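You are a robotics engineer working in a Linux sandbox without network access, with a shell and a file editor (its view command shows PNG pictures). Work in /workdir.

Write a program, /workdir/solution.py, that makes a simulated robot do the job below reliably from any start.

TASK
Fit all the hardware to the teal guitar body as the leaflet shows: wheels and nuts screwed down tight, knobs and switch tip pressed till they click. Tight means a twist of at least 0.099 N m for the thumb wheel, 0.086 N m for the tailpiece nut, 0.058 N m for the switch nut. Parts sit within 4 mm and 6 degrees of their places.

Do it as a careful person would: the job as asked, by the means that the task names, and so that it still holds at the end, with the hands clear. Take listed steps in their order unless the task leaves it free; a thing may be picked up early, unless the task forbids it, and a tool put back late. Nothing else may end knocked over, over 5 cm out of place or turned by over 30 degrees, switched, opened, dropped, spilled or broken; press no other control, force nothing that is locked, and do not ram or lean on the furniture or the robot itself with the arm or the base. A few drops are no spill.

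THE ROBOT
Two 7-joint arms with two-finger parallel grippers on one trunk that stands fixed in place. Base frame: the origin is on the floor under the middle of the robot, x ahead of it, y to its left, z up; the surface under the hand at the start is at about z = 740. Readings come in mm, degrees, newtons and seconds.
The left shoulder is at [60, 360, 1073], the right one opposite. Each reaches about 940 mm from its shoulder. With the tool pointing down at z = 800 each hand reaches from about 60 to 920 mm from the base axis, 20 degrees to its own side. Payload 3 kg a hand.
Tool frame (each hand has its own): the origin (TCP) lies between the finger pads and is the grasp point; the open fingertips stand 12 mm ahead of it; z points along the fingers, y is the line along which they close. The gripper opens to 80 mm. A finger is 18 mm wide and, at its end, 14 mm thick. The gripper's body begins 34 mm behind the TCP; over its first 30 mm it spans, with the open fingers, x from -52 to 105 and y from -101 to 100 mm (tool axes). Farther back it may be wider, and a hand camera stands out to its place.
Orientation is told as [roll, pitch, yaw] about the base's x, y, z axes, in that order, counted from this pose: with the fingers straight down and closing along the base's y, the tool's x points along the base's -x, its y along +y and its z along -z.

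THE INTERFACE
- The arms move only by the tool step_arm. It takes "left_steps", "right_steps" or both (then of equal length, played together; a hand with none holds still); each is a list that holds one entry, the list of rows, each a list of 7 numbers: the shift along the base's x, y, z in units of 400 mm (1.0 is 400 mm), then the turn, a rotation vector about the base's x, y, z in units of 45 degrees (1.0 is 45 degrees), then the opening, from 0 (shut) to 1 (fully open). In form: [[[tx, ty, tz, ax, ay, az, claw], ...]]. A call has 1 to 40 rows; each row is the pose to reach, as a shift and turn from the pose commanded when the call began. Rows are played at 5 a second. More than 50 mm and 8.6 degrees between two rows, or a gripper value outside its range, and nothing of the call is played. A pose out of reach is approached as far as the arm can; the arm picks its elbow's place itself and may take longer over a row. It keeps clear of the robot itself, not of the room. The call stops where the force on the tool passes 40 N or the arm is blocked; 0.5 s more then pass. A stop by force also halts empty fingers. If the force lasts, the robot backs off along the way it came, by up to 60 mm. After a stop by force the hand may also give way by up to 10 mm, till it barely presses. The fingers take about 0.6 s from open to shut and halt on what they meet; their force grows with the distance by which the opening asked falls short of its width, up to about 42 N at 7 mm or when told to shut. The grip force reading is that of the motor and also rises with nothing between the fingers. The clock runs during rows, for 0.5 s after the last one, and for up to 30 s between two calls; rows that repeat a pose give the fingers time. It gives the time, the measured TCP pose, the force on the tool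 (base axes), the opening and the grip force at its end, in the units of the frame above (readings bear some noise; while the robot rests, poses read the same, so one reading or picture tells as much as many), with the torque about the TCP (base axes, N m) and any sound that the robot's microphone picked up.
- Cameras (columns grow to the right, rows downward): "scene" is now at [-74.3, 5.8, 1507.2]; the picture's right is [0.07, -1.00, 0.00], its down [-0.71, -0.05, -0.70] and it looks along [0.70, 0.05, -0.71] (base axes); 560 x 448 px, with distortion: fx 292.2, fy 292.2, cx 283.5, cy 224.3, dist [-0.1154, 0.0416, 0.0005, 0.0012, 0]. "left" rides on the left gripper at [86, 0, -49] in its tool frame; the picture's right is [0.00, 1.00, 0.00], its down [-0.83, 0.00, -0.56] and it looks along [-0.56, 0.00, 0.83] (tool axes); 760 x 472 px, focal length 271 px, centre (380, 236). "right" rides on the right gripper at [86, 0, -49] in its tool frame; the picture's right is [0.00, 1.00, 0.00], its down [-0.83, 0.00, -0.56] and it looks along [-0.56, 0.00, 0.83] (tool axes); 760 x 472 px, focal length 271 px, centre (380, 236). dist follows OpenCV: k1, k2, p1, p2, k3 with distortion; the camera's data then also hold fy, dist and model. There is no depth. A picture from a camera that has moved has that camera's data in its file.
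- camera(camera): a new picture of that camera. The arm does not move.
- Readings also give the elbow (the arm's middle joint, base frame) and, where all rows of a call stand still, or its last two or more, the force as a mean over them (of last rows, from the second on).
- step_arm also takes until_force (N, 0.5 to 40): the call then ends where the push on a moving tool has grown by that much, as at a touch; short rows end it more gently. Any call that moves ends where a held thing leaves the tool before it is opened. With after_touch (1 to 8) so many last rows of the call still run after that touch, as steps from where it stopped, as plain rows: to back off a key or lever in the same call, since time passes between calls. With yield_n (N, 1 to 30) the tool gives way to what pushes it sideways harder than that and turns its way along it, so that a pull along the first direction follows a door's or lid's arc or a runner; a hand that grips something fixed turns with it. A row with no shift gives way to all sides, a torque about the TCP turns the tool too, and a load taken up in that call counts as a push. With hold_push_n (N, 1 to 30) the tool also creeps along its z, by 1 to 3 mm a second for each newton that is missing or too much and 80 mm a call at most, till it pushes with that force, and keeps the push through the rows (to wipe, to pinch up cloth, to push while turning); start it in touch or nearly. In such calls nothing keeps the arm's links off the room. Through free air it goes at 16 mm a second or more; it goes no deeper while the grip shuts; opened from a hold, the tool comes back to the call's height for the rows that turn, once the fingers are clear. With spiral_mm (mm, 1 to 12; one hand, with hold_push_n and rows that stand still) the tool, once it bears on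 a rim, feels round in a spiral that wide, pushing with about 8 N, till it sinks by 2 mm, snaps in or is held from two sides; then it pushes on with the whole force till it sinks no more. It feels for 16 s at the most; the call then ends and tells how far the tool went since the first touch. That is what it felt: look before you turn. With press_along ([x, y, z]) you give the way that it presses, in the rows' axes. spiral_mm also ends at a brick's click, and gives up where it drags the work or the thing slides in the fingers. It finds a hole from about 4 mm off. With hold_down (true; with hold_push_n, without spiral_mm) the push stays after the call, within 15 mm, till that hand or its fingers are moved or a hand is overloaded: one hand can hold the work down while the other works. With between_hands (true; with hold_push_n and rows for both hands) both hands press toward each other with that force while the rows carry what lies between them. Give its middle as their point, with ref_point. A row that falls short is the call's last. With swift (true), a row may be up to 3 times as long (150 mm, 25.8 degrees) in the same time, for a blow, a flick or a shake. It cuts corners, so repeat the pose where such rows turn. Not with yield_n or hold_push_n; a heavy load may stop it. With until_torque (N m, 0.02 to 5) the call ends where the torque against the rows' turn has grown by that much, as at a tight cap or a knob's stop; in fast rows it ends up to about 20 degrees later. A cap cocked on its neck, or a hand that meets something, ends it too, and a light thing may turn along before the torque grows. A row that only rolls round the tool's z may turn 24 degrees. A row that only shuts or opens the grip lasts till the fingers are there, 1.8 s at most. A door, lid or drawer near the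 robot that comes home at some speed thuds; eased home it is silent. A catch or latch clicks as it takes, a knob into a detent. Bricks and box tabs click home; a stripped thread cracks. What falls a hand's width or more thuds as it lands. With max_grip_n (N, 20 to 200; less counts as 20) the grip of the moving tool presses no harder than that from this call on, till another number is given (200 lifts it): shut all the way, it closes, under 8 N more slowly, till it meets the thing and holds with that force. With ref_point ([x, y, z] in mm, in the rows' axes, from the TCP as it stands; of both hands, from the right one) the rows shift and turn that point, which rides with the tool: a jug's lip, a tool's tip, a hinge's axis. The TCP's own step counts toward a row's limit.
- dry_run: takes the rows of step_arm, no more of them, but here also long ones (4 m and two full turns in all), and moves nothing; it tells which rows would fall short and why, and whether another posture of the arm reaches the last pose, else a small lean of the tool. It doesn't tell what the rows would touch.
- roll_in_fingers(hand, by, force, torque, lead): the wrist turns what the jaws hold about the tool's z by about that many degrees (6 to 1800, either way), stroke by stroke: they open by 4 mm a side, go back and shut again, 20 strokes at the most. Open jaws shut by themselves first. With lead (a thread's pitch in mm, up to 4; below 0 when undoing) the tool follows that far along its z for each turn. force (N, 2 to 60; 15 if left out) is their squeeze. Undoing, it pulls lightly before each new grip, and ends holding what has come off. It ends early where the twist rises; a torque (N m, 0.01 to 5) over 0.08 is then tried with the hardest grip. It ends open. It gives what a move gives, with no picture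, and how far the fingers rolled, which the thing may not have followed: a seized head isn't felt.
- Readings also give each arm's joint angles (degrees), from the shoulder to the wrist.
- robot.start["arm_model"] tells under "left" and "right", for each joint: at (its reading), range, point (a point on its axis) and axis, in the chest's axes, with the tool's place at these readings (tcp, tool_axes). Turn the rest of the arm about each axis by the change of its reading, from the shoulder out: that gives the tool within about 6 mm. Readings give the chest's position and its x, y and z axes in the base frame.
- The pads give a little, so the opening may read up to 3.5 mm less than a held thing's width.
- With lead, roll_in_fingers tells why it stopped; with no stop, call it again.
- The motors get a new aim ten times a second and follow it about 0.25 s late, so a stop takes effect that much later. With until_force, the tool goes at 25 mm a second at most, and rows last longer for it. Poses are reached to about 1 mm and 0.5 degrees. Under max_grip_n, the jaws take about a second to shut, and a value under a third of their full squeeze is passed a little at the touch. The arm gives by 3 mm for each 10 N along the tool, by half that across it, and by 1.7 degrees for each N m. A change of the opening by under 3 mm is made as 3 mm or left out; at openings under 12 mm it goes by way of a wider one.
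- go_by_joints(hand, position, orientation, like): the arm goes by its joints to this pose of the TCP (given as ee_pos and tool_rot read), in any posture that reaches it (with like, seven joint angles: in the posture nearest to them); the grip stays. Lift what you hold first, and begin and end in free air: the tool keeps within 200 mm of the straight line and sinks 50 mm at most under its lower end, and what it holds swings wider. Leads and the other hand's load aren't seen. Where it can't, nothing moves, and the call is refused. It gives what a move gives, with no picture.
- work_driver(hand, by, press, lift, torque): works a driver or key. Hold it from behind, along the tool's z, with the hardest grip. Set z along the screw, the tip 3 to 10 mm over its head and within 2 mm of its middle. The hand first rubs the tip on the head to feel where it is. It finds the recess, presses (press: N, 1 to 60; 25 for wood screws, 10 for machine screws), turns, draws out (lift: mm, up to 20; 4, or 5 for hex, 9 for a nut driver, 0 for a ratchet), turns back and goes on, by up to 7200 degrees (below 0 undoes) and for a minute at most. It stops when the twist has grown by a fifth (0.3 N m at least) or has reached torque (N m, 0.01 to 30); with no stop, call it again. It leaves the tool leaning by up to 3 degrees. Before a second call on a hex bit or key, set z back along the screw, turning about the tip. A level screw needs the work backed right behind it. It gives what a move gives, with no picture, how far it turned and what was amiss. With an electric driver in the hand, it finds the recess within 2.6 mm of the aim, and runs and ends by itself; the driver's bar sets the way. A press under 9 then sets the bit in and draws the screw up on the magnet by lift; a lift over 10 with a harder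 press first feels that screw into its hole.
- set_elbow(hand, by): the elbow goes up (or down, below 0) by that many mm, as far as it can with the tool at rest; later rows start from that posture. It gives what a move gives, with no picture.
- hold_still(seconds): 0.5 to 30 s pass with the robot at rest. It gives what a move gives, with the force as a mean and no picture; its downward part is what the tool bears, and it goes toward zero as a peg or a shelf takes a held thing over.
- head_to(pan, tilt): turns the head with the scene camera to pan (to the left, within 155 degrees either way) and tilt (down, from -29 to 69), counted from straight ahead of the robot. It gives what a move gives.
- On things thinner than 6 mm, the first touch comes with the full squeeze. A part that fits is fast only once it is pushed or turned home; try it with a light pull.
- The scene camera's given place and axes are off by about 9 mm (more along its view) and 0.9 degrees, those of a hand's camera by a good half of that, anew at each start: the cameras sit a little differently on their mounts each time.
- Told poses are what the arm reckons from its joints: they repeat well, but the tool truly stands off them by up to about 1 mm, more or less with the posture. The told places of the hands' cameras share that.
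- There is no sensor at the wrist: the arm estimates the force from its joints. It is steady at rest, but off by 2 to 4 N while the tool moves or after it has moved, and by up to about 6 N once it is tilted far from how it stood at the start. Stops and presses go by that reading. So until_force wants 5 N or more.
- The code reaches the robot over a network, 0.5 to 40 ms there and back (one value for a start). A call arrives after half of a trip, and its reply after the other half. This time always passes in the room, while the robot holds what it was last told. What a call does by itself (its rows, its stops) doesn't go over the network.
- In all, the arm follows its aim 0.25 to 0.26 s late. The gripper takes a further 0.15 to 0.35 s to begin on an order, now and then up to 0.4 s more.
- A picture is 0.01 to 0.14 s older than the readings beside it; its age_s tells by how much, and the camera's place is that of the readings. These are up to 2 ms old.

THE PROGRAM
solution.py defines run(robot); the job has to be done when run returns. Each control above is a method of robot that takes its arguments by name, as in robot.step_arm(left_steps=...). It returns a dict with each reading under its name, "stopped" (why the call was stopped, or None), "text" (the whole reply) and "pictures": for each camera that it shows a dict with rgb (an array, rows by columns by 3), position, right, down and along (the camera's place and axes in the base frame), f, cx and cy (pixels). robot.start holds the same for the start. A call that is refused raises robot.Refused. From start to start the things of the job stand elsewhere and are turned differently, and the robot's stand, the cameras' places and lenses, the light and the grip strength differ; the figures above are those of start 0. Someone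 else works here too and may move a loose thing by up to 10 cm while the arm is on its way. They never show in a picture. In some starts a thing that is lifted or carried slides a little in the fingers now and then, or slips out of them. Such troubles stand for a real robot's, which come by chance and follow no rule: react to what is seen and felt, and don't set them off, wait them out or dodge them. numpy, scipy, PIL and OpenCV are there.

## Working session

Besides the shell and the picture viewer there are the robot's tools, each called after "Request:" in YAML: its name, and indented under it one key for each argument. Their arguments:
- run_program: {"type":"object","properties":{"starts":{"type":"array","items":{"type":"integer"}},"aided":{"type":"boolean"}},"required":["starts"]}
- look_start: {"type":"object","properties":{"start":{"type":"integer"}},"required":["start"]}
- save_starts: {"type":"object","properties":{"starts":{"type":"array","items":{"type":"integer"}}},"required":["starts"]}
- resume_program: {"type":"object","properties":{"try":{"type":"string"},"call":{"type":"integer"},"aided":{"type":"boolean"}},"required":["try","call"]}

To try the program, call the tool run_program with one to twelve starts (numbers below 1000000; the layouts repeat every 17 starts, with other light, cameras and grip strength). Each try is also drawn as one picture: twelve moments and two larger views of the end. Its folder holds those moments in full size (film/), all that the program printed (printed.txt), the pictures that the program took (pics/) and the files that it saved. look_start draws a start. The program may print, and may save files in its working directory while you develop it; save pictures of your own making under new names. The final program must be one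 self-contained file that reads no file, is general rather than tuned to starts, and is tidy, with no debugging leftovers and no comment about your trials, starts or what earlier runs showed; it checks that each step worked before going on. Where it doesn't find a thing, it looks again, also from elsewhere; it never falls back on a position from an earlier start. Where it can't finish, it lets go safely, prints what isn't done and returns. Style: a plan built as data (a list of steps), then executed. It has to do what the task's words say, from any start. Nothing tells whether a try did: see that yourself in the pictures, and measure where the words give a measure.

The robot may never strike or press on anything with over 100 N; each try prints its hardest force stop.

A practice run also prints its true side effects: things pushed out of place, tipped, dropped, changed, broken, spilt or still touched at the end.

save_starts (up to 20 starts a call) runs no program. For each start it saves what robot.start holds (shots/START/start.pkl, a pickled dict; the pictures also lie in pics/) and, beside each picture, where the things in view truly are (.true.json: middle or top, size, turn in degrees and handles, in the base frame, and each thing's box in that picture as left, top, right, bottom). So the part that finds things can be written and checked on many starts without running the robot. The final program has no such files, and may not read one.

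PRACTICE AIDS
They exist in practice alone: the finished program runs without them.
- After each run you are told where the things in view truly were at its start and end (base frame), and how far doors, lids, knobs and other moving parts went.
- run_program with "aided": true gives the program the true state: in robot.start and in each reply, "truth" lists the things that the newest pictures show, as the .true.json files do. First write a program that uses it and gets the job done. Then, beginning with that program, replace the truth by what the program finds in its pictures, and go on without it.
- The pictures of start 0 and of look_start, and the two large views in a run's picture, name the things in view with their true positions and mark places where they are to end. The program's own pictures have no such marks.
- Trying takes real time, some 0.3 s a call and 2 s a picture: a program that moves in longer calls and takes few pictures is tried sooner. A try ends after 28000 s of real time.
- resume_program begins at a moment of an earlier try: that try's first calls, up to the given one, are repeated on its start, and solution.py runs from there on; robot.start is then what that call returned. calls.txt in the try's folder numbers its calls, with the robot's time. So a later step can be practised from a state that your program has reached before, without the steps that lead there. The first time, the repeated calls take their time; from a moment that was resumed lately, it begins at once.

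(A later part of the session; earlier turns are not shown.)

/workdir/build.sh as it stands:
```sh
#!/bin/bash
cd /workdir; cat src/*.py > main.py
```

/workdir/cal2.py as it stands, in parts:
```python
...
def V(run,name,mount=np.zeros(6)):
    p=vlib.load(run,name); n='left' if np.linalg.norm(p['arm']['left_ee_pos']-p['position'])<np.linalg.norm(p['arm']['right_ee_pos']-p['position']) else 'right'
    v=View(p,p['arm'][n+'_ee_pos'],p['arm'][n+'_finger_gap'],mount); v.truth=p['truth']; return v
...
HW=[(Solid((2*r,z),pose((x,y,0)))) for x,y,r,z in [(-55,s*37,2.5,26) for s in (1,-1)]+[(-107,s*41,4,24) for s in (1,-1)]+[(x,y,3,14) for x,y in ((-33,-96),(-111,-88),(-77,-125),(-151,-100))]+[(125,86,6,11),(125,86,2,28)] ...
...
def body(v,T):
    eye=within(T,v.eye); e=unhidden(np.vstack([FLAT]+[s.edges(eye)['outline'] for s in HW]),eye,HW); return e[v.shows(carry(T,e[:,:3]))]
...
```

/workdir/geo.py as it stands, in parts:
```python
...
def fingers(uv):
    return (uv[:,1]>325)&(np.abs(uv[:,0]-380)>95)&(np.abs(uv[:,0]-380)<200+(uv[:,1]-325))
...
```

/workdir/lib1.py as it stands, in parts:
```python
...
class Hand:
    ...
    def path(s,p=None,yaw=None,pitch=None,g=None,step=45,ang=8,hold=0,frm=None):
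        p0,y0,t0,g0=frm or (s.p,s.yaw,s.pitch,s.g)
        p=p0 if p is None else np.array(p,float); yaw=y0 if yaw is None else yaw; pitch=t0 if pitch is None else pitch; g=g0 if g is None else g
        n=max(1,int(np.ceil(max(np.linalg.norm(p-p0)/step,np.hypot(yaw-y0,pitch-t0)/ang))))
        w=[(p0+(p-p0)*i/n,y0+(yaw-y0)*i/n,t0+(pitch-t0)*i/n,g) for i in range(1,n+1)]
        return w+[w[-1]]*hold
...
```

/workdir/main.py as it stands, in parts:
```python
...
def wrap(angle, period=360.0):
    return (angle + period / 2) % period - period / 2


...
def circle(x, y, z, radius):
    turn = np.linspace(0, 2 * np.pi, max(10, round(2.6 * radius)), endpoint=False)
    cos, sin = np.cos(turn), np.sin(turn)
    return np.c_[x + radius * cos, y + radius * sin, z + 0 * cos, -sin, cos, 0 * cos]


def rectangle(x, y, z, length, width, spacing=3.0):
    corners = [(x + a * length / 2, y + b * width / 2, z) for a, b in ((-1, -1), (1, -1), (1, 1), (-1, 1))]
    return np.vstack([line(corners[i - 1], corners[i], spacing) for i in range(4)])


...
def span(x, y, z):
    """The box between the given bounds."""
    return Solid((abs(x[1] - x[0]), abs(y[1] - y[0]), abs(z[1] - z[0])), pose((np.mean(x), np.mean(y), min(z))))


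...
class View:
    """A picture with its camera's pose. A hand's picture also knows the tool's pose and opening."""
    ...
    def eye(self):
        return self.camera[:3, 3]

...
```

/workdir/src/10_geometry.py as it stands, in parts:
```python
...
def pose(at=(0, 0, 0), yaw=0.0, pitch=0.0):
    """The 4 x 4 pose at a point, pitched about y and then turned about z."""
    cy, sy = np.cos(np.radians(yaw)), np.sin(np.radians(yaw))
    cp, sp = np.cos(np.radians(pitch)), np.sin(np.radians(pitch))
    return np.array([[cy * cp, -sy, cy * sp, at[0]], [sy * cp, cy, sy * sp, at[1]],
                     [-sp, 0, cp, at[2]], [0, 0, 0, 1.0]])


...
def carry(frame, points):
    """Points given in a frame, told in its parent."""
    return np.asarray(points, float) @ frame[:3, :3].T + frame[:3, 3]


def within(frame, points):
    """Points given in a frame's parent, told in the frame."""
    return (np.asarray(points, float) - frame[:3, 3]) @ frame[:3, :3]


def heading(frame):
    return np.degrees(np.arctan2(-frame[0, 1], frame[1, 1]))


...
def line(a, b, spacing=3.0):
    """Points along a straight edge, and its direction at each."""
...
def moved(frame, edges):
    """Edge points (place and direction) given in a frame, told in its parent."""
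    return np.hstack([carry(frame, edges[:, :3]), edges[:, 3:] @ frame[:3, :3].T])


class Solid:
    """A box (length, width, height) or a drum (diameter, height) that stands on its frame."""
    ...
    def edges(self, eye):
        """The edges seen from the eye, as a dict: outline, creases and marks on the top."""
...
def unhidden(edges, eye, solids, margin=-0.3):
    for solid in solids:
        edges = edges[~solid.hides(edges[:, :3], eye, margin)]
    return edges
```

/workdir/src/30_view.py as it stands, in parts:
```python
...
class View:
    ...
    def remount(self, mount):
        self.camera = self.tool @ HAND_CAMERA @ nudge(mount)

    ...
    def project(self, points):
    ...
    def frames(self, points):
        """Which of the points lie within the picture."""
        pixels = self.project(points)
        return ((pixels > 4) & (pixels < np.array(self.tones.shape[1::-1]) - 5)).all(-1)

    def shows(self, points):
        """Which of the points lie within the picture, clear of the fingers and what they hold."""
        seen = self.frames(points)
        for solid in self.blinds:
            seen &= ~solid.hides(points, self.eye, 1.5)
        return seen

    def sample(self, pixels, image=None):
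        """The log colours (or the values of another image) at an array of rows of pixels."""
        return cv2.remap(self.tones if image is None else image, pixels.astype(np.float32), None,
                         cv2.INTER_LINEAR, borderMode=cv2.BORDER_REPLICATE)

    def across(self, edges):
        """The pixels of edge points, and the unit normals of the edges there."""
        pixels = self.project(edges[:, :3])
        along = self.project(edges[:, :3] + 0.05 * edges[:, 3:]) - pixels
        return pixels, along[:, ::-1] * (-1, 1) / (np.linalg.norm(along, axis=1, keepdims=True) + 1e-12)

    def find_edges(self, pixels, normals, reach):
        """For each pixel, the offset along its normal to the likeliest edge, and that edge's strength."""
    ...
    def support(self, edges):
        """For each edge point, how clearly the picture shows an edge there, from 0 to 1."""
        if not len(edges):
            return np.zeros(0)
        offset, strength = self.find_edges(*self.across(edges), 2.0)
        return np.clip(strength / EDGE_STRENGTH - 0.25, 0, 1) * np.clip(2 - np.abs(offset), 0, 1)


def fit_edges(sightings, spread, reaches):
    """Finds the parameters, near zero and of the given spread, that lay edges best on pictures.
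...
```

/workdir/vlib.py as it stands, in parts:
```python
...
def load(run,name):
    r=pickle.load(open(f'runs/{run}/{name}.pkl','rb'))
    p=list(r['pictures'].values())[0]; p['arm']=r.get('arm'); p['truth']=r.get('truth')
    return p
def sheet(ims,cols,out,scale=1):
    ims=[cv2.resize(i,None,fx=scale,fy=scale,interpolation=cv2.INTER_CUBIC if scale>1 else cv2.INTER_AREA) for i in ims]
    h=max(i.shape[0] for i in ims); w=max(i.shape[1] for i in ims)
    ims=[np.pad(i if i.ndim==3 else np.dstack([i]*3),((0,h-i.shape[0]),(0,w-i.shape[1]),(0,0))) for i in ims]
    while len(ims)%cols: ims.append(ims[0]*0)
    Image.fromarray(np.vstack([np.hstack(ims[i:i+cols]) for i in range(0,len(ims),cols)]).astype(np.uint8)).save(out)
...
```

View /workdir/v/a.png

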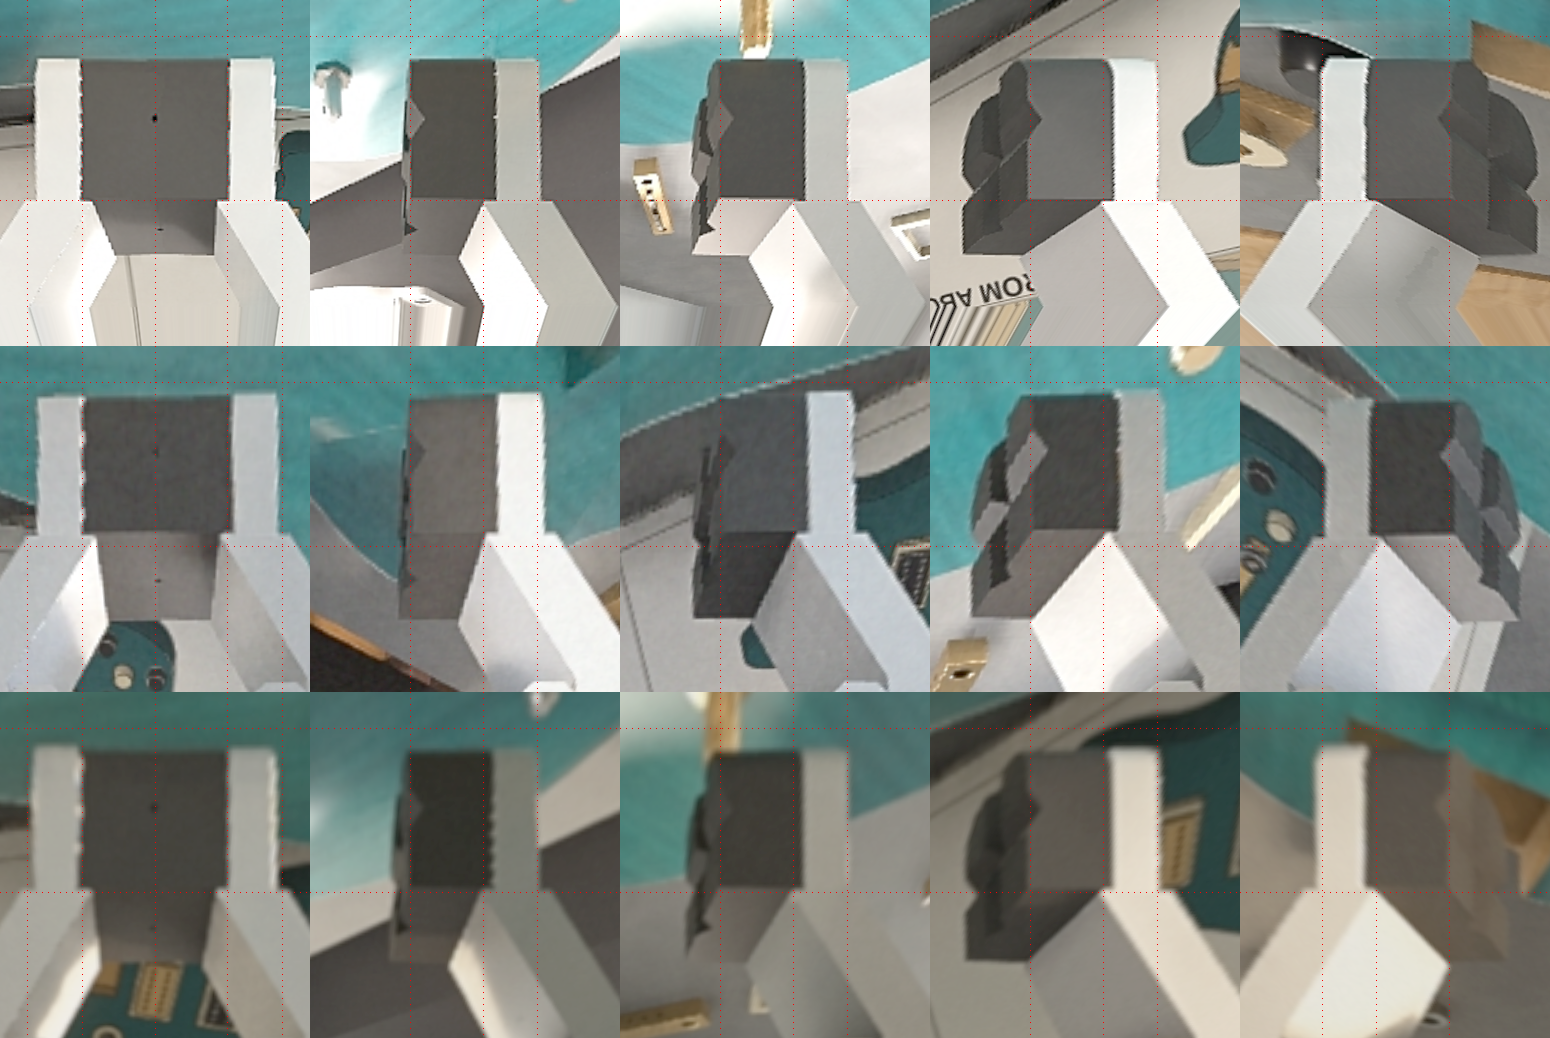

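```bash
cd /workdir; cat > cal3.py <<'E'
from cal2 import *
res=pickle.load(open('cal2.pkl','rb'))
def fams(gap,d):
    g=gap/2; px=8.8; t,w,zt,zb,zr,t2=d; L=[]
    for s in (1,-1):
        L+=[line((px,s*(g+t),7),(px,s*(g+t),-4),1.5),line((px,s*(g+w),7),(px,s*(g+w),-4),3),line((px,s*(g+2),zt),(px,s*(g+13),zt),1.5),
            line((px,s*(g+1.5),zb),(px,s*(g+7.5),zb),2),line((-px,s*(g+1.5),zr),(-px,s*(g+7),zr),2),line((6,s*(g+t2),-6),(-6,s*(g+t2),-6),2)]
    return L
d=np.array([9.2,14.1,9.6,-5.7,-5.7,8.2])
sets={k:[V(f'012_start{k[0]}',f'D{i}{k[1]}') for i in range(7)] for k in res}
for it in range(3):
  R=[]
  for key,Vs in sets.items():
    m0,T0=res[key]
    if it==0 and key==(16,'L'): m0=np.array([2,-2.,2,0,0,0]); T0=res[16,'R'][1]
    def sight(x):
        out=[]
        for v in Vs:
            def pg(x,v=v): v.remount(m0+x[:6]); return T0@pose((x[6],x[7],x[9]),x[8])
            def pf(x,v=v): v.remount(m0+x[:6]); return v.tool
            out.append((v,body(v,pg(x))[::2],pg))
            if v.gap>15: out.append((v,np.vstack(fams(v.gap,d)),pf))
        return out
    x=fit_edges(sight,[3,3,3,.5,.5,.5,3,3,2,1],[5,4,3,2,2,1.5,1.5]); T=T0@pose((x[6],x[7],x[9]),x[8]); res[key]=(m0+x[:6],T)
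    sup=[v.support(moved(p(x),e)).mean() for v,e,p in sight(x)]
    row=[]
    for f in range(6):
        o=[]
        for v in Vs:
            if v.gap<15: continue
            for s in (0,6):
                e=moved(v.tool,fams(v.gap,d)[f+s]); e2=moved(v.tool,fams(v.gap,d+0.1*np.eye(6)[f])[f+s]); px,n=v.across(e); off,st=v.find_edges(px,n,2.5)
                k=((v.project(e2[:,:3])-px)*n).sum(1)/0.1; o+=list((off/k)[st>0.3])
        row.append(np.median(o))
    R.append(row)
    if it==2: print(key,m0+x[:6],T[:3,3],round(heading(T),2),np.mean(sup).round(2),np.array(row))
  d=d+np.median(R,0); print(d)
pickle.dump(res,open('cal3.pkl','wb'))
E
python cal3.py
```

```text
[ 9.33 14.35  9.46 -5.71 -5.72  8.11]
[ 9.37 14.39  9.45 -5.71 -5.72  8.1 ]
(5, 'R') [ 5.33  1.74 17.84  0.08 -0.38  0.13] [462.71 -58.31 782.01] -88.45 0.96 [ 0.03 -0.15  0.21 -0.01 -0.01  0.08]
(5, 'L') [ 2.06  4.06  3.53 -0.14  0.24 -0.07] [462.91 -58.05 781.95] -88.3 0.93 [-0.01  0.08 -0.06  0.04 -0.02 -0.03]
(6, 'R') [-1.7  -4.26 -8.64  0.52 -0.2  -0.45] [479.36 -57.64 782.81] -91.25 0.91 [-0.04  0.17 -0.    0.01 -0.03 -0.  ]
(6, 'L') [-0.49 -3.52 11.72 -0.26  0.23  0.42] [479.2  -57.75 782.55] -91.25 0.9 [-0.05  0.06  0.29 -0.06  0.02  0.04]
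(13, 'R') [-6.24 -1.05 -8.55 -0.08  0.43 -0.15] [450.1  -63.99 782.3 ] -88.39 0.94 [ 0.03 -0.   -0.01 -0.    0.04  0.  ]
(13, 'L') [  1.07   2.55 -11.7    0.08   0.02  -0.27] [450.34 -64.93 782.61] -88.43 0.94 [ 0.04 -0.03 -0.08  0.04  0.02 -0.03]
(16, 'R') [-2.64 -0.39  1.4  -0.24 -0.27 -0.33] [517.2  -84.21 782.21] -89.68 0.95 [0.03 0.03 0.01 0.05 0.02 0.04]
(16, 'L') [ 1.93 -3.07  0.7   0.66 -0.07  0.05] [517.17 -83.99 782.2 ] -89.72 0.94 [-0.   -0.03  0.08  0.01 -0.03  0.01]
[ 9.39 14.4   9.46 -5.7  -5.72  8.11]
```

```bash
cd /workdir
cat > t1.py <<'E'
from cal2 import *
res=pickle.load(open('cal3.pkl','rb'))
xs=np.arange(-215,215,0.4); ys=np.arange(170,-170,-0.4); X,Y=np.meshgrid(xs,ys); P=np.stack([X,Y,X*0-1],-1)
acc=[];
for key,(m,T) in res.items():
    for k in range(7):
        v=V(f'012_start{key[0]}',f'D{k}{key[1]}',m); W=carry(T,P); uv=v.project(W)
        ok=v.frames(W)&((uv[...,1]<315))
        im=v.sample(uv,v.picture['rgb']).astype(np.float16); im[~ok]=np.nan; acc.append(im[::1,::1]) if key[0] in (5,13,16) and key[1]=='R' else 0
im=np.nan_to_num(np.nanmedian(np.array(acc,np.float32),0)).astype(np.uint8)
cv2.imwrite('v/mosaic.png',im[...,::-1])
t=im.astype(float); teal=(t[...,1]+t[...,2])/2>1.25*t[...,0]+5
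teal=ndimage.binary_fill_holes(ndimage.binary_closing(teal,iterations=3))
for g in range(-200,201,50):
    im[:,int((g+215)/0.4)][::4]=(255,0,0)
for g in range(-150,151,50): im[int((170-g)/0.4)][::4]=(255,0,0)
vlib.sheet([im],1,'v/a.png')
E
python t1.py 2>/dev/null
```

```text
(no output)
```

View /workdir/v/a.png

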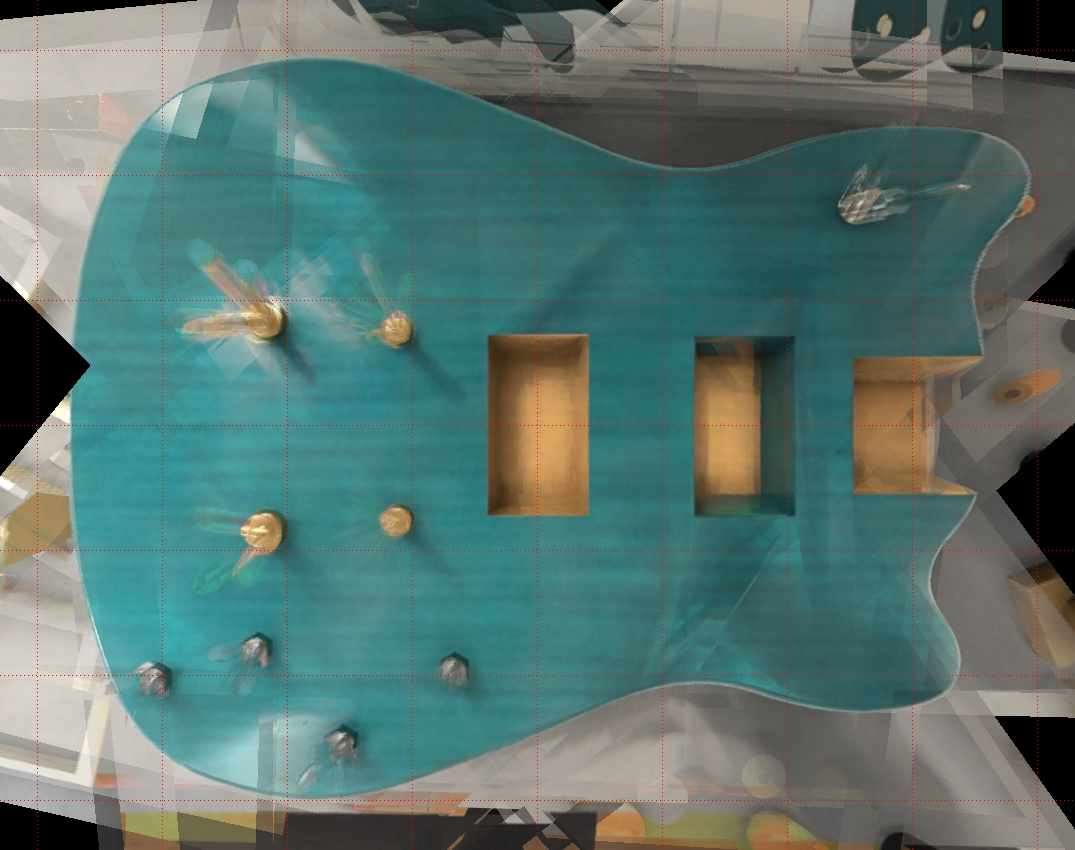

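```bash
cd /workdir; cat > cal4.py <<'E'
from cal2 import *
from scipy.optimize import least_squares
res=pickle.load(open('cal3.pkl','rb'))
px=np.array([(982,355),(974,300),(990,243),(1022,207),(1030,178),(1005,141),(940,127),(850,132),(770,154),(695,170),(620,154),(520,115),(420,77),(320,58),(220,73),(150,115),(102,200),(78,300),(71,425),(78,550),(102,650),(150,738),(220,782),(320,797),(420,778),(520,742),(620,700),(695,682),(770,694),(860,711),(930,700),(960,660),(940,610),(931,570),(950,530),(977,495)])
C=np.c_[px[:,0]*0.4-215,170-px[:,1]*0.4]
def curve(C,z,n=200):
    s=np.r_[0,np.cumsum(np.linalg.norm(np.diff(C,axis=0),axis=1))]; sp=CubicSpline(s,C); u=np.linspace(0,s[-1],n); d=sp(u,1); d/=np.linalg.norm(d,axis=1)[:,None]
    return np.c_[sp(u),u*0+z,d,u*0],sp(s,1)
views=[(V(f'012_start{k[0]}',f'D{i}{k[1]}',m),T) for k,(m,T) in res.items() for i in range(7)]
z=-1.
for it,reach in enumerate((4,3,2)):
    e,d=curve(C,z); N=np.c_[d[:,1],-d[:,0]]; obs=[]
    for v,T in views:
        eye=within(T,v.eye); far=e[:,4]*(eye[0]-e[:,0])<e[:,3]*(eye[1]-e[:,1])-10
        w=moved(T,e); ok=far&v.shows(w[:,:3]); p,n=v.across(w[ok]); o,s=v.find_edges(p,n,reach); obs.append((v,T,ok,p+n*o[:,None],n,s>0.4))
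    def rs(x):
        e,_=curve(C+N*x[:-1,None],z+x[-1]); return np.concatenate([((v.project(carry(T,e[ok,:3]))-q)*n).sum(1)*w for v,T,ok,q,n,w in obs])
    s=least_squares(rs,np.zeros(len(C)+1),loss='cauchy',f_scale=0.4,diff_step=None,x_scale=1); C=C+N*s.x[:-1,None]; z+=s.x[-1]; print(z,np.median(np.abs(s.fun[s.fun!=0])))
print([tuple(c) for c in C.round(1).tolist()])
# hardware: radius & offsets from side lines and rims
def refine(name,sol,occ,keys=('outline',)):
    out=[]
    for reach in (2.5,2,1.5):
        A=[];b=[]
        for v,T in views:
            eye=within(T,v.eye); e=np.vstack([sol.edges(eye)[k] for k in keys]); e=unhidden(e,eye,occ); e=e[e[:,2]>sol.frame[2,3]+0.5] ; e=e[v.shows(carry(T,e[:,:3]))]
            if len(e)<2: continue
            p,n=v.across(moved(T,e)); o,st=v.find_edges(p,n,reach); c=sol.frame[:3,3]; rad=np.c_[e[:,:2]-c[:2],e[:,0]*0]/sol.half[0]; up=np.outer(np.abs(e[:,5])<.5,[0,0,1])
            J=np.array([((v.project(carry(T,e[:,:3]+0.01*dd))-p)*n).sum(1)/0.01 for dd in (np.array([1,0,0]),np.array([0,1,0]),rad,up)]).T
            A.append(J[st>.4]); b.append(o[st>.4])
        A=np.vstack(A); b=np.concatenate(b); x=least_squares(lambda x:A@x-b,np.zeros(4),loss='cauchy',f_scale=0.4).x
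        sol=Solid((sol.size[0]+2*x[2],sol.size[1]+x[3]),pose(sol.frame[:3,3]+[x[0],x[1],0]))
    print(name,sol.frame[:2,3],np.array(sol.size))
for i,s in enumerate(HW):
    occ=[h for h in HW if h is not s]
    refine(i,s,occ,('outline',) if i<10 else ('outline','creases'))
E
python cal4.py
```

```text
-1.5402374748658936 0.5099172173434522
-1.6228484455654122 0.46317602101009286
-1.6368043793908618 0.4242848013467624
[(179.5, 28.5), (175.0, 50.0), (180.5, 73.2), (192.8, 87.8), (196.6, 98.7), (187.4, 114.2), (161.0, 119.0), (124.8, 118.7), (92.5, 109.8), (63.0, 103.3), (33.2, 108.9), (-6.7, 124.8), (-47.0, 139.1), (-87.0, 147.3), (-126.8, 140.4), (-155.5, 124.5), (-175.2, 90.4), (-184.9, 50.2), (-187.8, 0.0), (-184.8, -50.1), (-175.4, -90.4), (-156.2, -126.4), (-127.1, -143.2), (-87.0, -149.8), (-47.0, -141.2), (-7.2, -126.4), (32.9, -109.8), (63.0, -102.6), (92.6, -109.0), (129.0, -114.3), (156.8, -109.7), (170.3, -94.1), (161.5, -73.8), (157.5, -58.0), (165.9, -42.7), (175.5, -27.7)]
0 [-55.07  37.01] [ 5.14 25.7 ]
1 [-55.07 -36.99] [ 5.18 25.72]
2 [-107.     41.02] [ 7.97 24.02]
3 [-106.93  -41.02] [ 8.08 24.01]
4 [-33.07 -96.04] [ 5.73 13.71]
5 [-111.15  -88.13] [ 5.61 13.94]
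6 [ -76.55 -124.61] [ 5.35 14.59]
7 [-151.06 -100.14] [ 5.61 13.89]
8 [124.9  85.9] [11.87 11.11]
9 [125.15  86.39] [ 3.22 27.41]
10 [-55.1   37.02] [11.98  2.65]
11 [-55.13 -36.99] [12.05  2.63]
12 [-107.08   41.  ] [16.01  2.65]
13 [-107.06  -40.99] [16.01  2.68]
```

```bash
cd /workdir; cat ex3.py | head -40; cat > t1.py <<'E'
from vlib import *
sheet([load('005_start2',f's{k}')['rgb'][120:330,260:500] for k in range(18)],6,'v/a.png',1.08)
E
python t1.py
```

```text
def run(robot):
    L=Arm(robot,'left'); Rr=Arm(robot,'right')
    L.move([450,450,1100])
    Rr.move([400,-400,900])
    for g in (1,0.75,0.5,0.3,0.15,0.0):
        Rr.move(g=g,hold=5); print(g,Rr.gap,Rr.r['right_finger_force']); Rr.pic(f'f{int(g*100)}')
    Rr.move([430,0,1000],rot_of([70,0,0]),g=0.4)
    print(Rr.r['text'])
    view(L,[430,10,1000],130,-10,-90,'o0')
    view(L,[430,10,1000],130,-10,-60,'o1')
    Rr.move(R=rot_of([70,0,0])@Rot.from_euler('z',-90,degrees=True).as_matrix())
    view(L,[430,10,1000],130,-10,-90,'o2')
    Rr.move(R=rot_of([70,0,0])@Rot.from_euler('z',-45,degrees=True).as_matrix())
    view(L,[430,10,1000],130,-10,-90,'o3')
```

View /workdir/v/a.png

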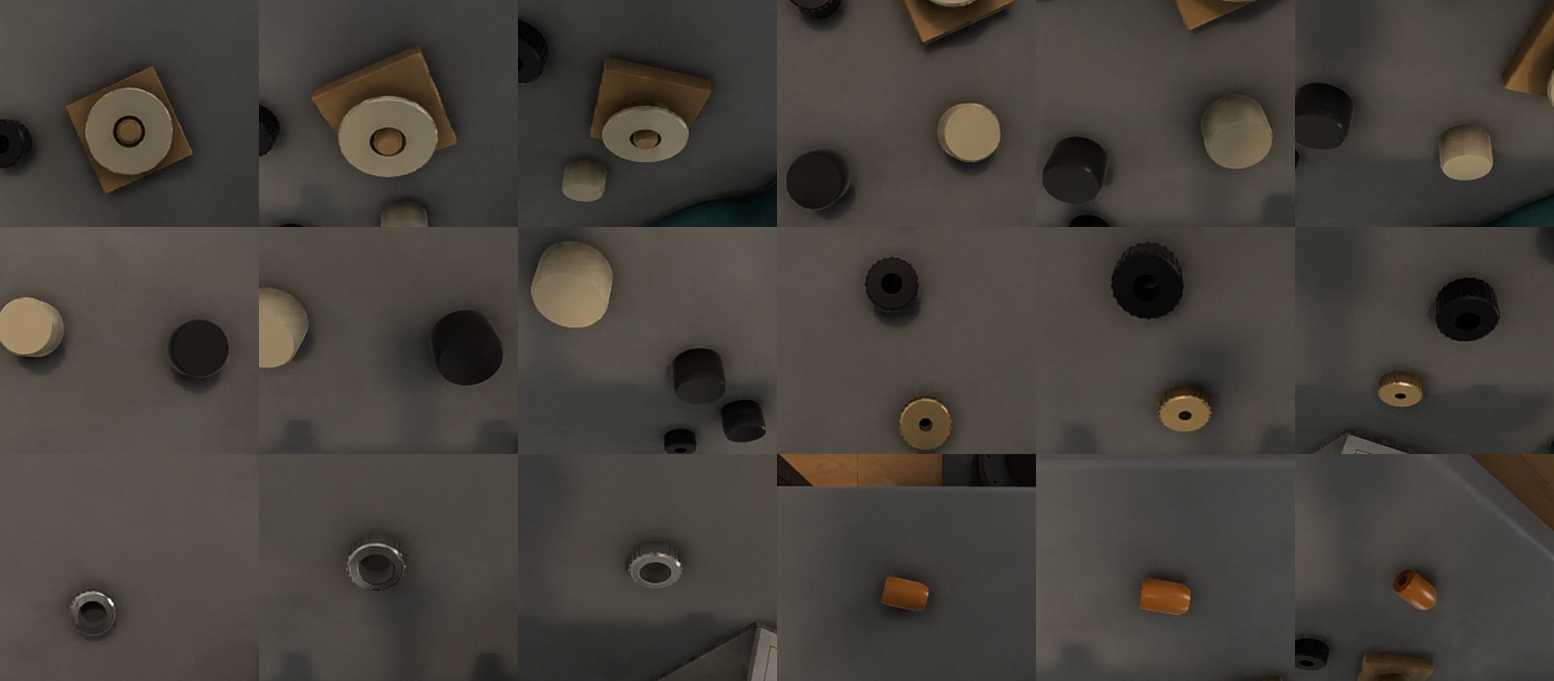

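```bash
cd /workdir; cat > src/20_model.py <<'E'
# ---------------------------------------------------------------------------------------------
# The robot's hand, the body and the hardware
# ---------------------------------------------------------------------------------------------

TABLE, BODY_TOP = 740.0, 782.0
HAND_CAMERA = np.array([[0, -0.8273, -0.5618, 86], [1, 0, 0, 0], [0, -0.5618, 0.8273, -49], [0, 0, 0, 1]])
EDGE_STRENGTH = 0.4


def finger_solids(gap):
    return [span((-9, 9), (side * (gap / 2 + inner), side * (gap / 2 + outer)), z) for side in (1, -1)
            for inner, outer, z in ((0, 14, (-6, 10)), (8, 22, (-16, -6)), (0, 26, (-40, -16)))]


def pad_edges(gap):
    """The edges of the dark finger pads that the hand's camera sees, in the tool's frame."""
    lines = (((8.8, 9.35, 7), (8.8, 9.35, -4)), ((8.8, 2, 9.45), (8.8, 13, 9.45)),
             ((8.8, 1.5, -5.7), (8.8, 7.5, -5.7)), ((-8.8, 1.5, -5.7), (-8.8, 7, -5.7)),
             ((6, 8.1, -6), (-6, 8.1, -6)))
    return np.vstack([line(*[(x, side * (gap / 2 + y), z) for x, y, z in ends], spacing=1.5)
                      for side in (1, -1) for ends in lines])


# The body's frame lies on its top face, in the middle of the bridge cavity, with x toward the neck.
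POSTS, STUDS, SWITCH = ((-55, 37), (-55, -37)), ((-107, 41), (-107, -41)), (125, 86)
INNER_SHAFTS, OUTER_SHAFTS = ((-33, -96), (-111, -88)), ((-76.6, -124.7), (-151, -100))
CONTOUR = np.array([
    (179.5, 28.5), (175.0, 50.0), (180.5, 73.2), (192.8, 87.8), (196.6, 98.7), (187.4, 114.2),
    (161.0, 119.0), (124.8, 118.7), (92.5, 109.8), (63.0, 103.3), (33.2, 108.9), (-6.7, 124.8),
    (-47.0, 139.1), (-87.0, 147.3), (-126.8, 140.4), (-155.5, 124.5), (-175.2, 90.4), (-184.9, 50.2),
    (-187.8, 0.0), (-184.8, -50.1), (-175.4, -90.4), (-156.2, -126.4), (-127.1, -143.2), (-87.0, -149.8),
    (-47.0, -141.2), (-7.2, -126.4), (32.9, -109.8), (63.0, -102.6), (92.6, -109.0), (129.0, -114.3),
    (156.8, -109.7), (170.3, -94.1), (161.5, -73.8), (157.5, -58.0), (165.9, -42.7), (175.5, -27.7)])
RECESSES = np.vstack([rectangle(0, 0, 0, 40, 72), rectangle(82, 0, 0, 40, 72), line((125, -25, 0), (125, 25, 0)),
                      line((125, 27, 0), (170, 27, 0)), line((125, -27, 0), (170, -27, 0))])
FITTINGS = [Solid(size, pose((*at, 0))) for places, sizes in (
    (POSTS, ((12, 2.5), (5, 26))), (STUDS, ((16, 2.5), (8, 24))), ((SWITCH,), ((12, 11), (3.6, 28))),
    (INNER_SHAFTS + OUTER_SHAFTS, ((12, 2.5), (5.7, 14)))) for at in places for size in sizes]


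def smooth_contour():
    run_length = np.r_[0, np.cumsum(np.linalg.norm(np.diff(CONTOUR, axis=0), axis=1))]
    spline, stations = CubicSpline(run_length, np.c_[CONTOUR, np.full(len(CONTOUR), -1.6)]), np.arange(0, run_length[-1], 7)
    return np.hstack([spline(stations), spline(stations, 1)])


OUTLINE = smooth_contour()


@dataclass(frozen=True, eq=False)
class Kind:
    """A kind of part. Its frame lies in the middle of its underside, with x along its length."""
    name: str
    solid: Solid
    colour: str
    count: int
    rest: np.ndarray = field(default_factory=pose)

    @property
    def turns(self):
        """The period of its yaw as it lies on the table, or 0 where the yaw doesn't matter."""
        return 360 if self.rest[2, 2] < 0.5 else 0 if self.solid.round else 180


def pierced(size, radius, places=((0, 0),)):
    return Solid(size, marks=[circle(x, y, size[-1], radius) for x, y in places])


POLES = list(itertools.product(np.linspace(-25, 25, 6), (-9, 9)))
TAILPIECE = Kind('tailpiece', pierced((104, 18, 12), 4.7, ((-41, 0), (41, 0))), 'gold', 1)
BRIDGE = Kind('bridge', pierced((92, 14, 11), 3.5, ((-37, 0), (37, 0))), 'gold', 1)
BLACK_PICKUP = Kind('black pickup', pierced((70, 38, 30), 2.4, POLES), 'black', 1)
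GOLD_PICKUP = Kind('gold pickup', Solid((70, 38, 30)), 'gold', 1)
PICKUP_RING = Kind('pickup ring', Solid((90, 50, 8), marks=[rectangle(0, 0, 8, 72, 40)]), 'cream', 2)
WHEEL = Kind('thumb wheel', pierced((22, 8), 2.8), 'gold', 2)
TAILPIECE_NUT = Kind('tailpiece nut', pierced((22, 11), 4.3), 'black', 2)
SWITCH_RING = Kind('switch ring', pierced((36, 2), 6.6), 'cream', 1, pose((0, 0, 18)))
SWITCH_NUT = Kind('switch nut', pierced((21, 8), 6.3), 'chrome', 1)
SWITCH_TIP = Kind('switch tip', Solid((13, 19)), 'orange', 1, pose((-9.5, 0, 6.5), pitch=90))
CREAM_KNOB = Kind('cream knob', Solid((25, 16)), 'cream', 2)
BLACK_KNOB = Kind('black knob', Solid((25, 16)), 'black', 2)
KINDS = (TAILPIECE, BRIDGE, BLACK_PICKUP, GOLD_PICKUP, PICKUP_RING, WHEEL, TAILPIECE_NUT, SWITCH_RING,
         SWITCH_NUT, SWITCH_TIP, CREAM_KNOB, BLACK_KNOB)


E
cat > src/40_find.py <<'E'
# ---------------------------------------------------------------------------------------------
# Finding things
# ---------------------------------------------------------------------------------------------


def level_grid(centre, half, cell, z):
    x, y = (np.arange(c - h, c + h + cell / 2, cell) for c, h in zip(centre, np.broadcast_to(half, 2)))
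    return np.stack(np.meshgrid(x, y, [z], indexing='ij'), -1)[:, :, 0]


def match_level(view, edges, centre, half, z, yaws, cell):
    """Slides level edges over the plane at z. Gives the grid, and per cell the best score and its yaw."""
    border = int(np.linalg.norm(edges[:, :2], axis=1).max() / cell) + 2
    grid = level_grid(centre, np.asarray(half) + border * cell, cell, z)
    pixels = view.project(grid)
    bright = cv2.GaussianBlur(np.exp(view.tones / 2), (0, 0), 0.7)
    du, dv = (cv2.Sobel(bright, -1, *order, scale=1 / 8) for order in ((1, 0), (0, 1)))
    tensor = cv2.GaussianBlur(np.dstack([(du * du).sum(2), (du * dv).sum(2), (dv * dv).sum(2)]), (0, 0), 0.8)
    uu, uv, vv = np.moveaxis(view.sample(pixels, tensor), 2, 0)
    per_x, per_y = np.gradient(pixels.astype(np.float32), axis=(0, 1))
    seen, responses = view.frames(grid), []
    for turn in np.arange(8) * np.pi / 8:
        u, v = np.moveaxis(per_x * np.cos(turn) + per_y * np.sin(turn), 2, 0)
        along = np.abs(uu * u * u + 2 * uv * u * v + vv * v * v) / (u * u + v * v + 1e-9)
        response = np.clip((np.sqrt(np.abs(uu + vv - along)) - 1.3 * np.sqrt(along)) / EDGE_STRENGTH, 0, 1)
        responses.append(np.where(seen, response, 0.2).astype(np.float32))
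    grid = grid[border:-border, border:-border]
    best, best_yaw = np.zeros((2, *grid.shape[:2]), np.float32)
    for yaw in yaws:
        turned, score = moved(pose(yaw=yaw), edges), np.zeros_like(best)
        ways = np.round(np.arctan2(turned[:, 4], turned[:, 3]) * 8 / np.pi).astype(int) % 8
        for (i, j), way in zip(np.round(turned[:, :2] / cell).astype(int) + border, ways):
            score += responses[way][i:i + score.shape[0], j:j + score.shape[1]]
        best_yaw[score > best] = yaw
        best = np.maximum(best, score)
    return grid, best / len(edges), best_yaw


def shifted(frame, x):
    """The frame moved by x, y and z, and turned about its own upright by the yaw."""
    result = pose(yaw=x[3]) @ frame
    result[:3, 3] = frame[:3, 3] + x[:3]
    return result


def spot_teal(view):
    """Roughly where the body lies: the middle of the largest teal patch on the plane of its top."""
    grid = level_grid((600, 0), (450, 700), 5, BODY_TOP)
    tones = view.sample(view.project(grid))
    teal = (tones[..., 1:].min(2) - tones[..., 0] > 0.25) & view.frames(grid)
    labels, count = ndimage.label(ndimage.binary_opening(teal, iterations=2))
    areas = np.bincount(labels.ravel())[1:] * 25
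    return grid[labels == areas.argmax() + 1].mean(0) if count and areas.max() > 25000 else None


class Body:
    """The guitar body, with the parts that are on it."""

    def __init__(self, frame):
        self.frame, self.parts = frame, []

    def edges(self, view, frame):
        """The body's edges that the view would show, were it at that frame."""
        eye = within(frame, view.eye)
        far = OUTLINE[:, 4] * (eye[0] - OUTLINE[:, 0]) + 10 < OUTLINE[:, 3] * (eye[1] - OUTLINE[:, 1])
        edges = np.vstack([RECESSES, OUTLINE[far]] + [solid.edges(eye)['outline'] for solid in FITTINGS])
        edges = edges[view.shows(carry(frame, edges[:, :3]))]
        return unhidden(unhidden(edges, eye, FITTINGS), eye, self.parts, 1.5)

    def track(self, view, guess, reaches=(8, 6, 4, 3, 2, 1.5)):
        """The frame near the guess that fits the view, and the share of its edges found there."""
        def sightings(x):
            return [(view, self.edges(view, shifted(guess, x)), lambda x: shifted(guess, x))]
        frame = shifted(guess, fit_edges(sightings, (5, 5, 0.3, 3), reaches))
        support = view.support(moved(frame, self.edges(view, frame)))
        return frame, support.sum() / max(len(support), 60)

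    def search(self, view, centre, half, yaws):
        """The best frame in a square of the plane and among the yaws, and the share of its edges found."""
        grid, score, yaw = match_level(view, np.vstack([RECESSES[::2], OUTLINE]), centre, half, BODY_TOP, yaws, 2.0)
        best = np.unravel_index(score.argmax(), score.shape)
        return self.track(view, pose(grid[best], yaw[best]))


def mount_from_pads(views):
    """The camera's rough shift on its mount: where it sees the dark pads beside the white fingers."""
    shifts = np.array(list(itertools.product(range(-14, 15), range(-14, 15), range(-26, 27, 2))), float)
    pairs = [((8.8, 11.8, z), (8.8, 6.5, z), 0.7) for z in (7, 2, -3)]
    pairs += [((x, 11, -8), (x, 5, -6), 0.7) for x in (4, -4)]
    pairs += [((8.8, y, 12), (8.8, y, 7.5), 0.3) for y in (4, 7)]
    score = 0
    for view, side, (light, dark, cap) in itertools.product(views, (1, -1), pairs):
        local = within(HAND_CAMERA, (np.array([light, dark]) + (0, view.gap / 2, 0)) * (1, side, 1))
        local = local[:, None] - shifts
        pixels = local[..., :2] / local[..., 2:] * view.picture['f'] + (view.picture['cx'], view.picture['cy'])
        step = -np.diff(view.sample(pixels - 0.5).mean(2), axis=0)[0]
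        score = score + np.minimum(step if cap > 0.5 else np.abs(step), cap)
    return np.r_[shifts[np.argmax(score)], 0, 0, 0]


def calibrate(views, body, mount):
    """Refines a camera's mount on the pads and the body. Gives it, and the share of edges found."""
    def sightings(x):
        for view in views:
            def on_body(x, view=view):
                view.remount(mount + x[:6])
                return shifted(body.frame, x[6:])

            def on_tool(x, view=view):
                view.remount(mount + x[:6])
                return view.tool
            yield view, body.edges(view, on_body(x))[::2], on_body
            yield view, pad_edges(view.gap), on_tool
    x = fit_edges(sightings, (2, 2, 2, 0.5, 0.5, 0.5, 4, 4, 0.6, 2), (7, 6, 5, 4, 3, 2, 1.5, 1.5))
    share = min(view.support(moved(place(x), edges)).mean() for view, edges, place in sightings(x))
    body.frame = shifted(body.frame, x[6:])
    return mount + x[:6], share


E
./build.sh
cat > off.py <<'E'
from main import *
import vlib,pickle,glob,os,time
np.set_printoptions(precision=2,suppress=True,linewidth=200)
def V(run,name,mount=np.zeros(6)):
    p=vlib.load(run,name)
    if 'dist' in p: v=View(p); v.truth=p['truth']; return v
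    n='left' if np.linalg.norm(p['arm']['left_ee_pos']-p['position'])<np.linalg.norm(p['arm']['right_ee_pos']-p['position']) else 'right'
    v=View(p,p['arm'][n+'_ee_pos'],p['arm'][n+'_finger_gap'],mount); v.truth=p['truth']; v.hand=n; return v
def SV(i,name,mount=np.zeros(6)): return V(os.path.basename(glob.glob(f'runs/01[01]_start{i}')[0]),name,mount)
def overlay(v,edges,s=2,box=None,col=(255,0,0),im=None):
    if im is None: im=cv2.resize(v.picture['rgb'],None,fx=s,fy=s,interpolation=cv2.INTER_CUBIC)
    for a in v.project(edges[:,:3]): cv2.circle(im,tuple(np.round((a+0.5)*s-0.5).astype(int).tolist()),1 if s>2 else 0,col,-1)
    return im if box is None else im[box[1]*s:box[3]*s,box[0]*s:box[2]*s]
E
cat > t2.py <<'E'
from off import *
out={}
for i in vlib.STARTS:
    S=SV(i,'S'); c=spot_teal(S); g=[t for t in S.truth if t['name']=='guitar body'][0]
    for h in 'RL':
        t0=time.time(); Vs=[SV(i,n+h) for n in ('C0','C1')]; m=mount_from_pads(Vs)
        for v in Vs: v.remount(m)
        b=Body(None); b.frame,sh=b.search(Vs[0],c[:2],80,range(0,360,3))
        m2,sh2=calibrate(Vs,b,m); out[i,h]=(m2,b.frame)
        print(i,h,(c[:2]-g['centre'][:2]).round(),m[:3],round(sh,2),m2,round(sh2,2),within(b.frame,g['centre'])[:2],round(b.frame[2,3],1),round(wrap(heading(b.frame)-g['yaw']),2),round(time.time()-t0,1))
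pickle.dump(out,open('mounts.pkl','wb'))
E
python t2.py
```

```text
0 R [-20. -39.] [0. 2. 4.] 0.9 [-0.18  1.57  1.4   0.76 -0.03 -0.04] 0.91 [ 4.05 -0.08] 783.0 -0.51 1.1
0 L [-20. -39.] [-1. -2.  2.] 0.88 [ 1.55 -3.21  1.88 -0.24  0.02  0.45] 0.9 [ 4.4  -1.37] 781.7 -0.45 1.0
1 R [-18.  17.] [-4. -5. -6.] 0.86 [-2.99 -5.22 -6.7   0.1   0.41  0.22] 0.91 [ 3.99 -0.32] 781.8 -0.3 0.7
1 L [-18.  17.] [ 2. -1.  4.] 0.92 [ 3.03 -2.15  3.85  0.03 -0.04 -0.37] 0.93 [ 4.16 -0.47] 782.4 -0.32 0.6
2 R [-3.  7.] [-1. -2.  0.] 0.87 [ 0.62 -3.57 -0.34 -0.85  0.02  0.03] 0.92 [ 4.8  -0.91] 782.2 0.03 0.6
2 L [-3.  7.] [1. 3. 2.] 0.91 [-0.07  1.62  5.58 -0.57 -0.12  0.07] 0.94 [ 4.43 -0.53] 782.5 -0.0 0.6
3 R [8. 8.] [1. 1. 2.] 0.92 [ 3.22  0.06  2.52 -0.11  0.13  0.31] 0.93 [ 4.73 -0.08] 781.9 0.28 0.6
3 L [8. 8.] [ -2.   2. -10.] 0.93 [ -0.82   0.09 -12.54  -0.12  -0.23   0.63] 0.93 [4.48 0.09] 781.9 0.27 0.6
4 R [13. 18.] [-2. -1. -4.] 0.85 [ 0.54 -2.23 -2.42 -0.54 -0.19  0.22] 0.88 [ 4.17 -1.81] 782.2 0.37 0.7
4 L [13. 18.] [-4.  0. -4.] 0.89 [-1.73  0.39 -3.91  0.06 -0.33  0.24] 0.89 [ 4.83 -1.31] 782.1 0.54 0.9
5 R [-15. -14.] [ 4.  2. 20.] 0.71 [ 5.28  1.77 17.92  0.07 -0.36  0.1 ] 0.95 [ 4.58 -0.74] 782.0 -0.42 1.0
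5 L [-15. -14.] [1. 3. 4.] 0.68 [ 2.32  3.99  3.65 -0.21  0.09 -0.04] 0.69 [4.19 0.61] 781.9 0.41 1.0
6 R [  3. -27.] [-3. -5. -6.] 0.77 [-1.9  -4.29 -8.63  0.52 -0.12 -0.47] 0.89 [ 4.39 -1.36] 782.7 -0.18 1.0
6 L [  3. -27.] [-2. -3. 12.] 0.72 [-0.64 -3.53 11.83 -0.31  0.22  0.28] 0.89 [ 3.84 -0.91] 782.3 -0.04 1.0
7 R [-8.  4.] [-2.  1.  0.] 0.91 [-0.35  0.76 -1.02  0.13 -0.12 -0.21] 0.9 [ 5.34 -2.06] 782.4 -0.02 0.9
7 L [-8.  4.] [-6.  2. 18.] 0.95 [-6.16  0.02 16.13 -0.11  0.04  0.  ] 0.93 [ 5.12 -1.12] 782.3 -0.04 0.9
8 R [ -6. -15.] [ 0.  2. -6.] 0.79 [ 3.15  0.32 -6.17 -0.44 -0.83 -0.42] 0.92 [ 3.95 -1.33] 782.3 -0.48 1.0
8 L [ -6. -15.] [-1.  1.  2.] 0.54 [-1.01  0.71 -1.28 -0.06  0.08 -0.33] 0.86 [ 4.45 -0.88] 782.3 -0.24 1.0
9 R [-16.  16.] [-1.  2.  0.] 0.68 [ 0.02  0.29 -1.29 -0.44 -0.08  0.14] 0.91 [ 5.32 -0.93] 782.5 -0.35 1.0
9 L [-16.  16.] [0. 0. 2.] 0.93 [ 1.92 -0.37  1.09  0.01  0.    0.08] 0.93 [ 4.96 -0.59] 782.3 -0.18 1.0
10 R [4. 8.] [-3.  1.  2.] 0.94 [-1.13  0.91  1.84 -0.08  0.02 -0.14] 0.91 [ 4.91 -1.05] 782.0 0.0 0.9
10 L [4. 8.] [-1.  3.  8.] 0.91 [ 1.09  2.58  8.18 -0.03 -0.07 -0.21] 0.89 [ 4.6  -0.76] 782.2 0.12 1.0
11 R [-23.   6.] [-10.  -1. -10.] 0.88 [ -8.5   -2.8  -10.35  -0.91   0.06  -0.07] 0.94 [ 4.88 -1.2 ] 782.1 -0.17 1.0
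11 L [-23.   6.] [ 2.  7. -2.] 0.91 [ 3.19  5.3  -2.85 -0.41 -0.13 -0.05] 0.93 [ 4.28 -0.5 ] 781.7 -0.05 0.8
12 R [3. 4.] [ 3. -2. -2.] 0.88 [ 4.99 -2.46 -1.12 -0.04  0.37  0.47] 0.93 [ 4.92 -0.82] 782.2 0.02 0.6
12 L [3. 4.] [ 2. -3.  8.] 0.9 [ 2.72 -1.9   7.4   0.02  0.04 -0.71] 0.93 [ 5.27 -0.85] 782.4 0.05 0.8
13 R [4. 8.] [-7. -1. -8.] 0.71 [-5.85 -0.82 -8.63  0.04  0.26 -0.04] 0.64 [4.55 0.3 ] 782.3 0.04 0.9
13 L [4. 8.] [ -1.   3. -12.] 0.73 [  1.07   2.54 -11.62   0.06  -0.01  -0.31] 0.94 [ 3.83 -1.23] 782.5 -0.47 0.9
15 R [-30.  25.] [ 1.  2. -8.] 0.73 [  1.25  -0.01 -11.24  -0.35  -0.1    0.11] 0.91 [ 5.05 -1.14] 782.0 0.11 1.0
15 L [-30.  25.] [-1.  0. -2.] 0.89 [-1.41  0.98 -2.82  0.19 -0.02  0.28] 0.91 [ 4.93 -1.19] 782.2 0.25 1.0
16 R [-26.  12.] [-3.  1.  4.] 0.85 [-2.25 -0.22  1.47 -0.19 -0.45 -0.26] 0.92 [ 5.01 -1.24] 782.2 0.11 1.0
16 L [-26.  12.] [ 0. -4.  2.] 0.89 [ 1.81 -3.18  0.82  0.58 -0.05 -0.04] 0.92 [ 5.1  -1.03] 782.2 0.39 0.9
```

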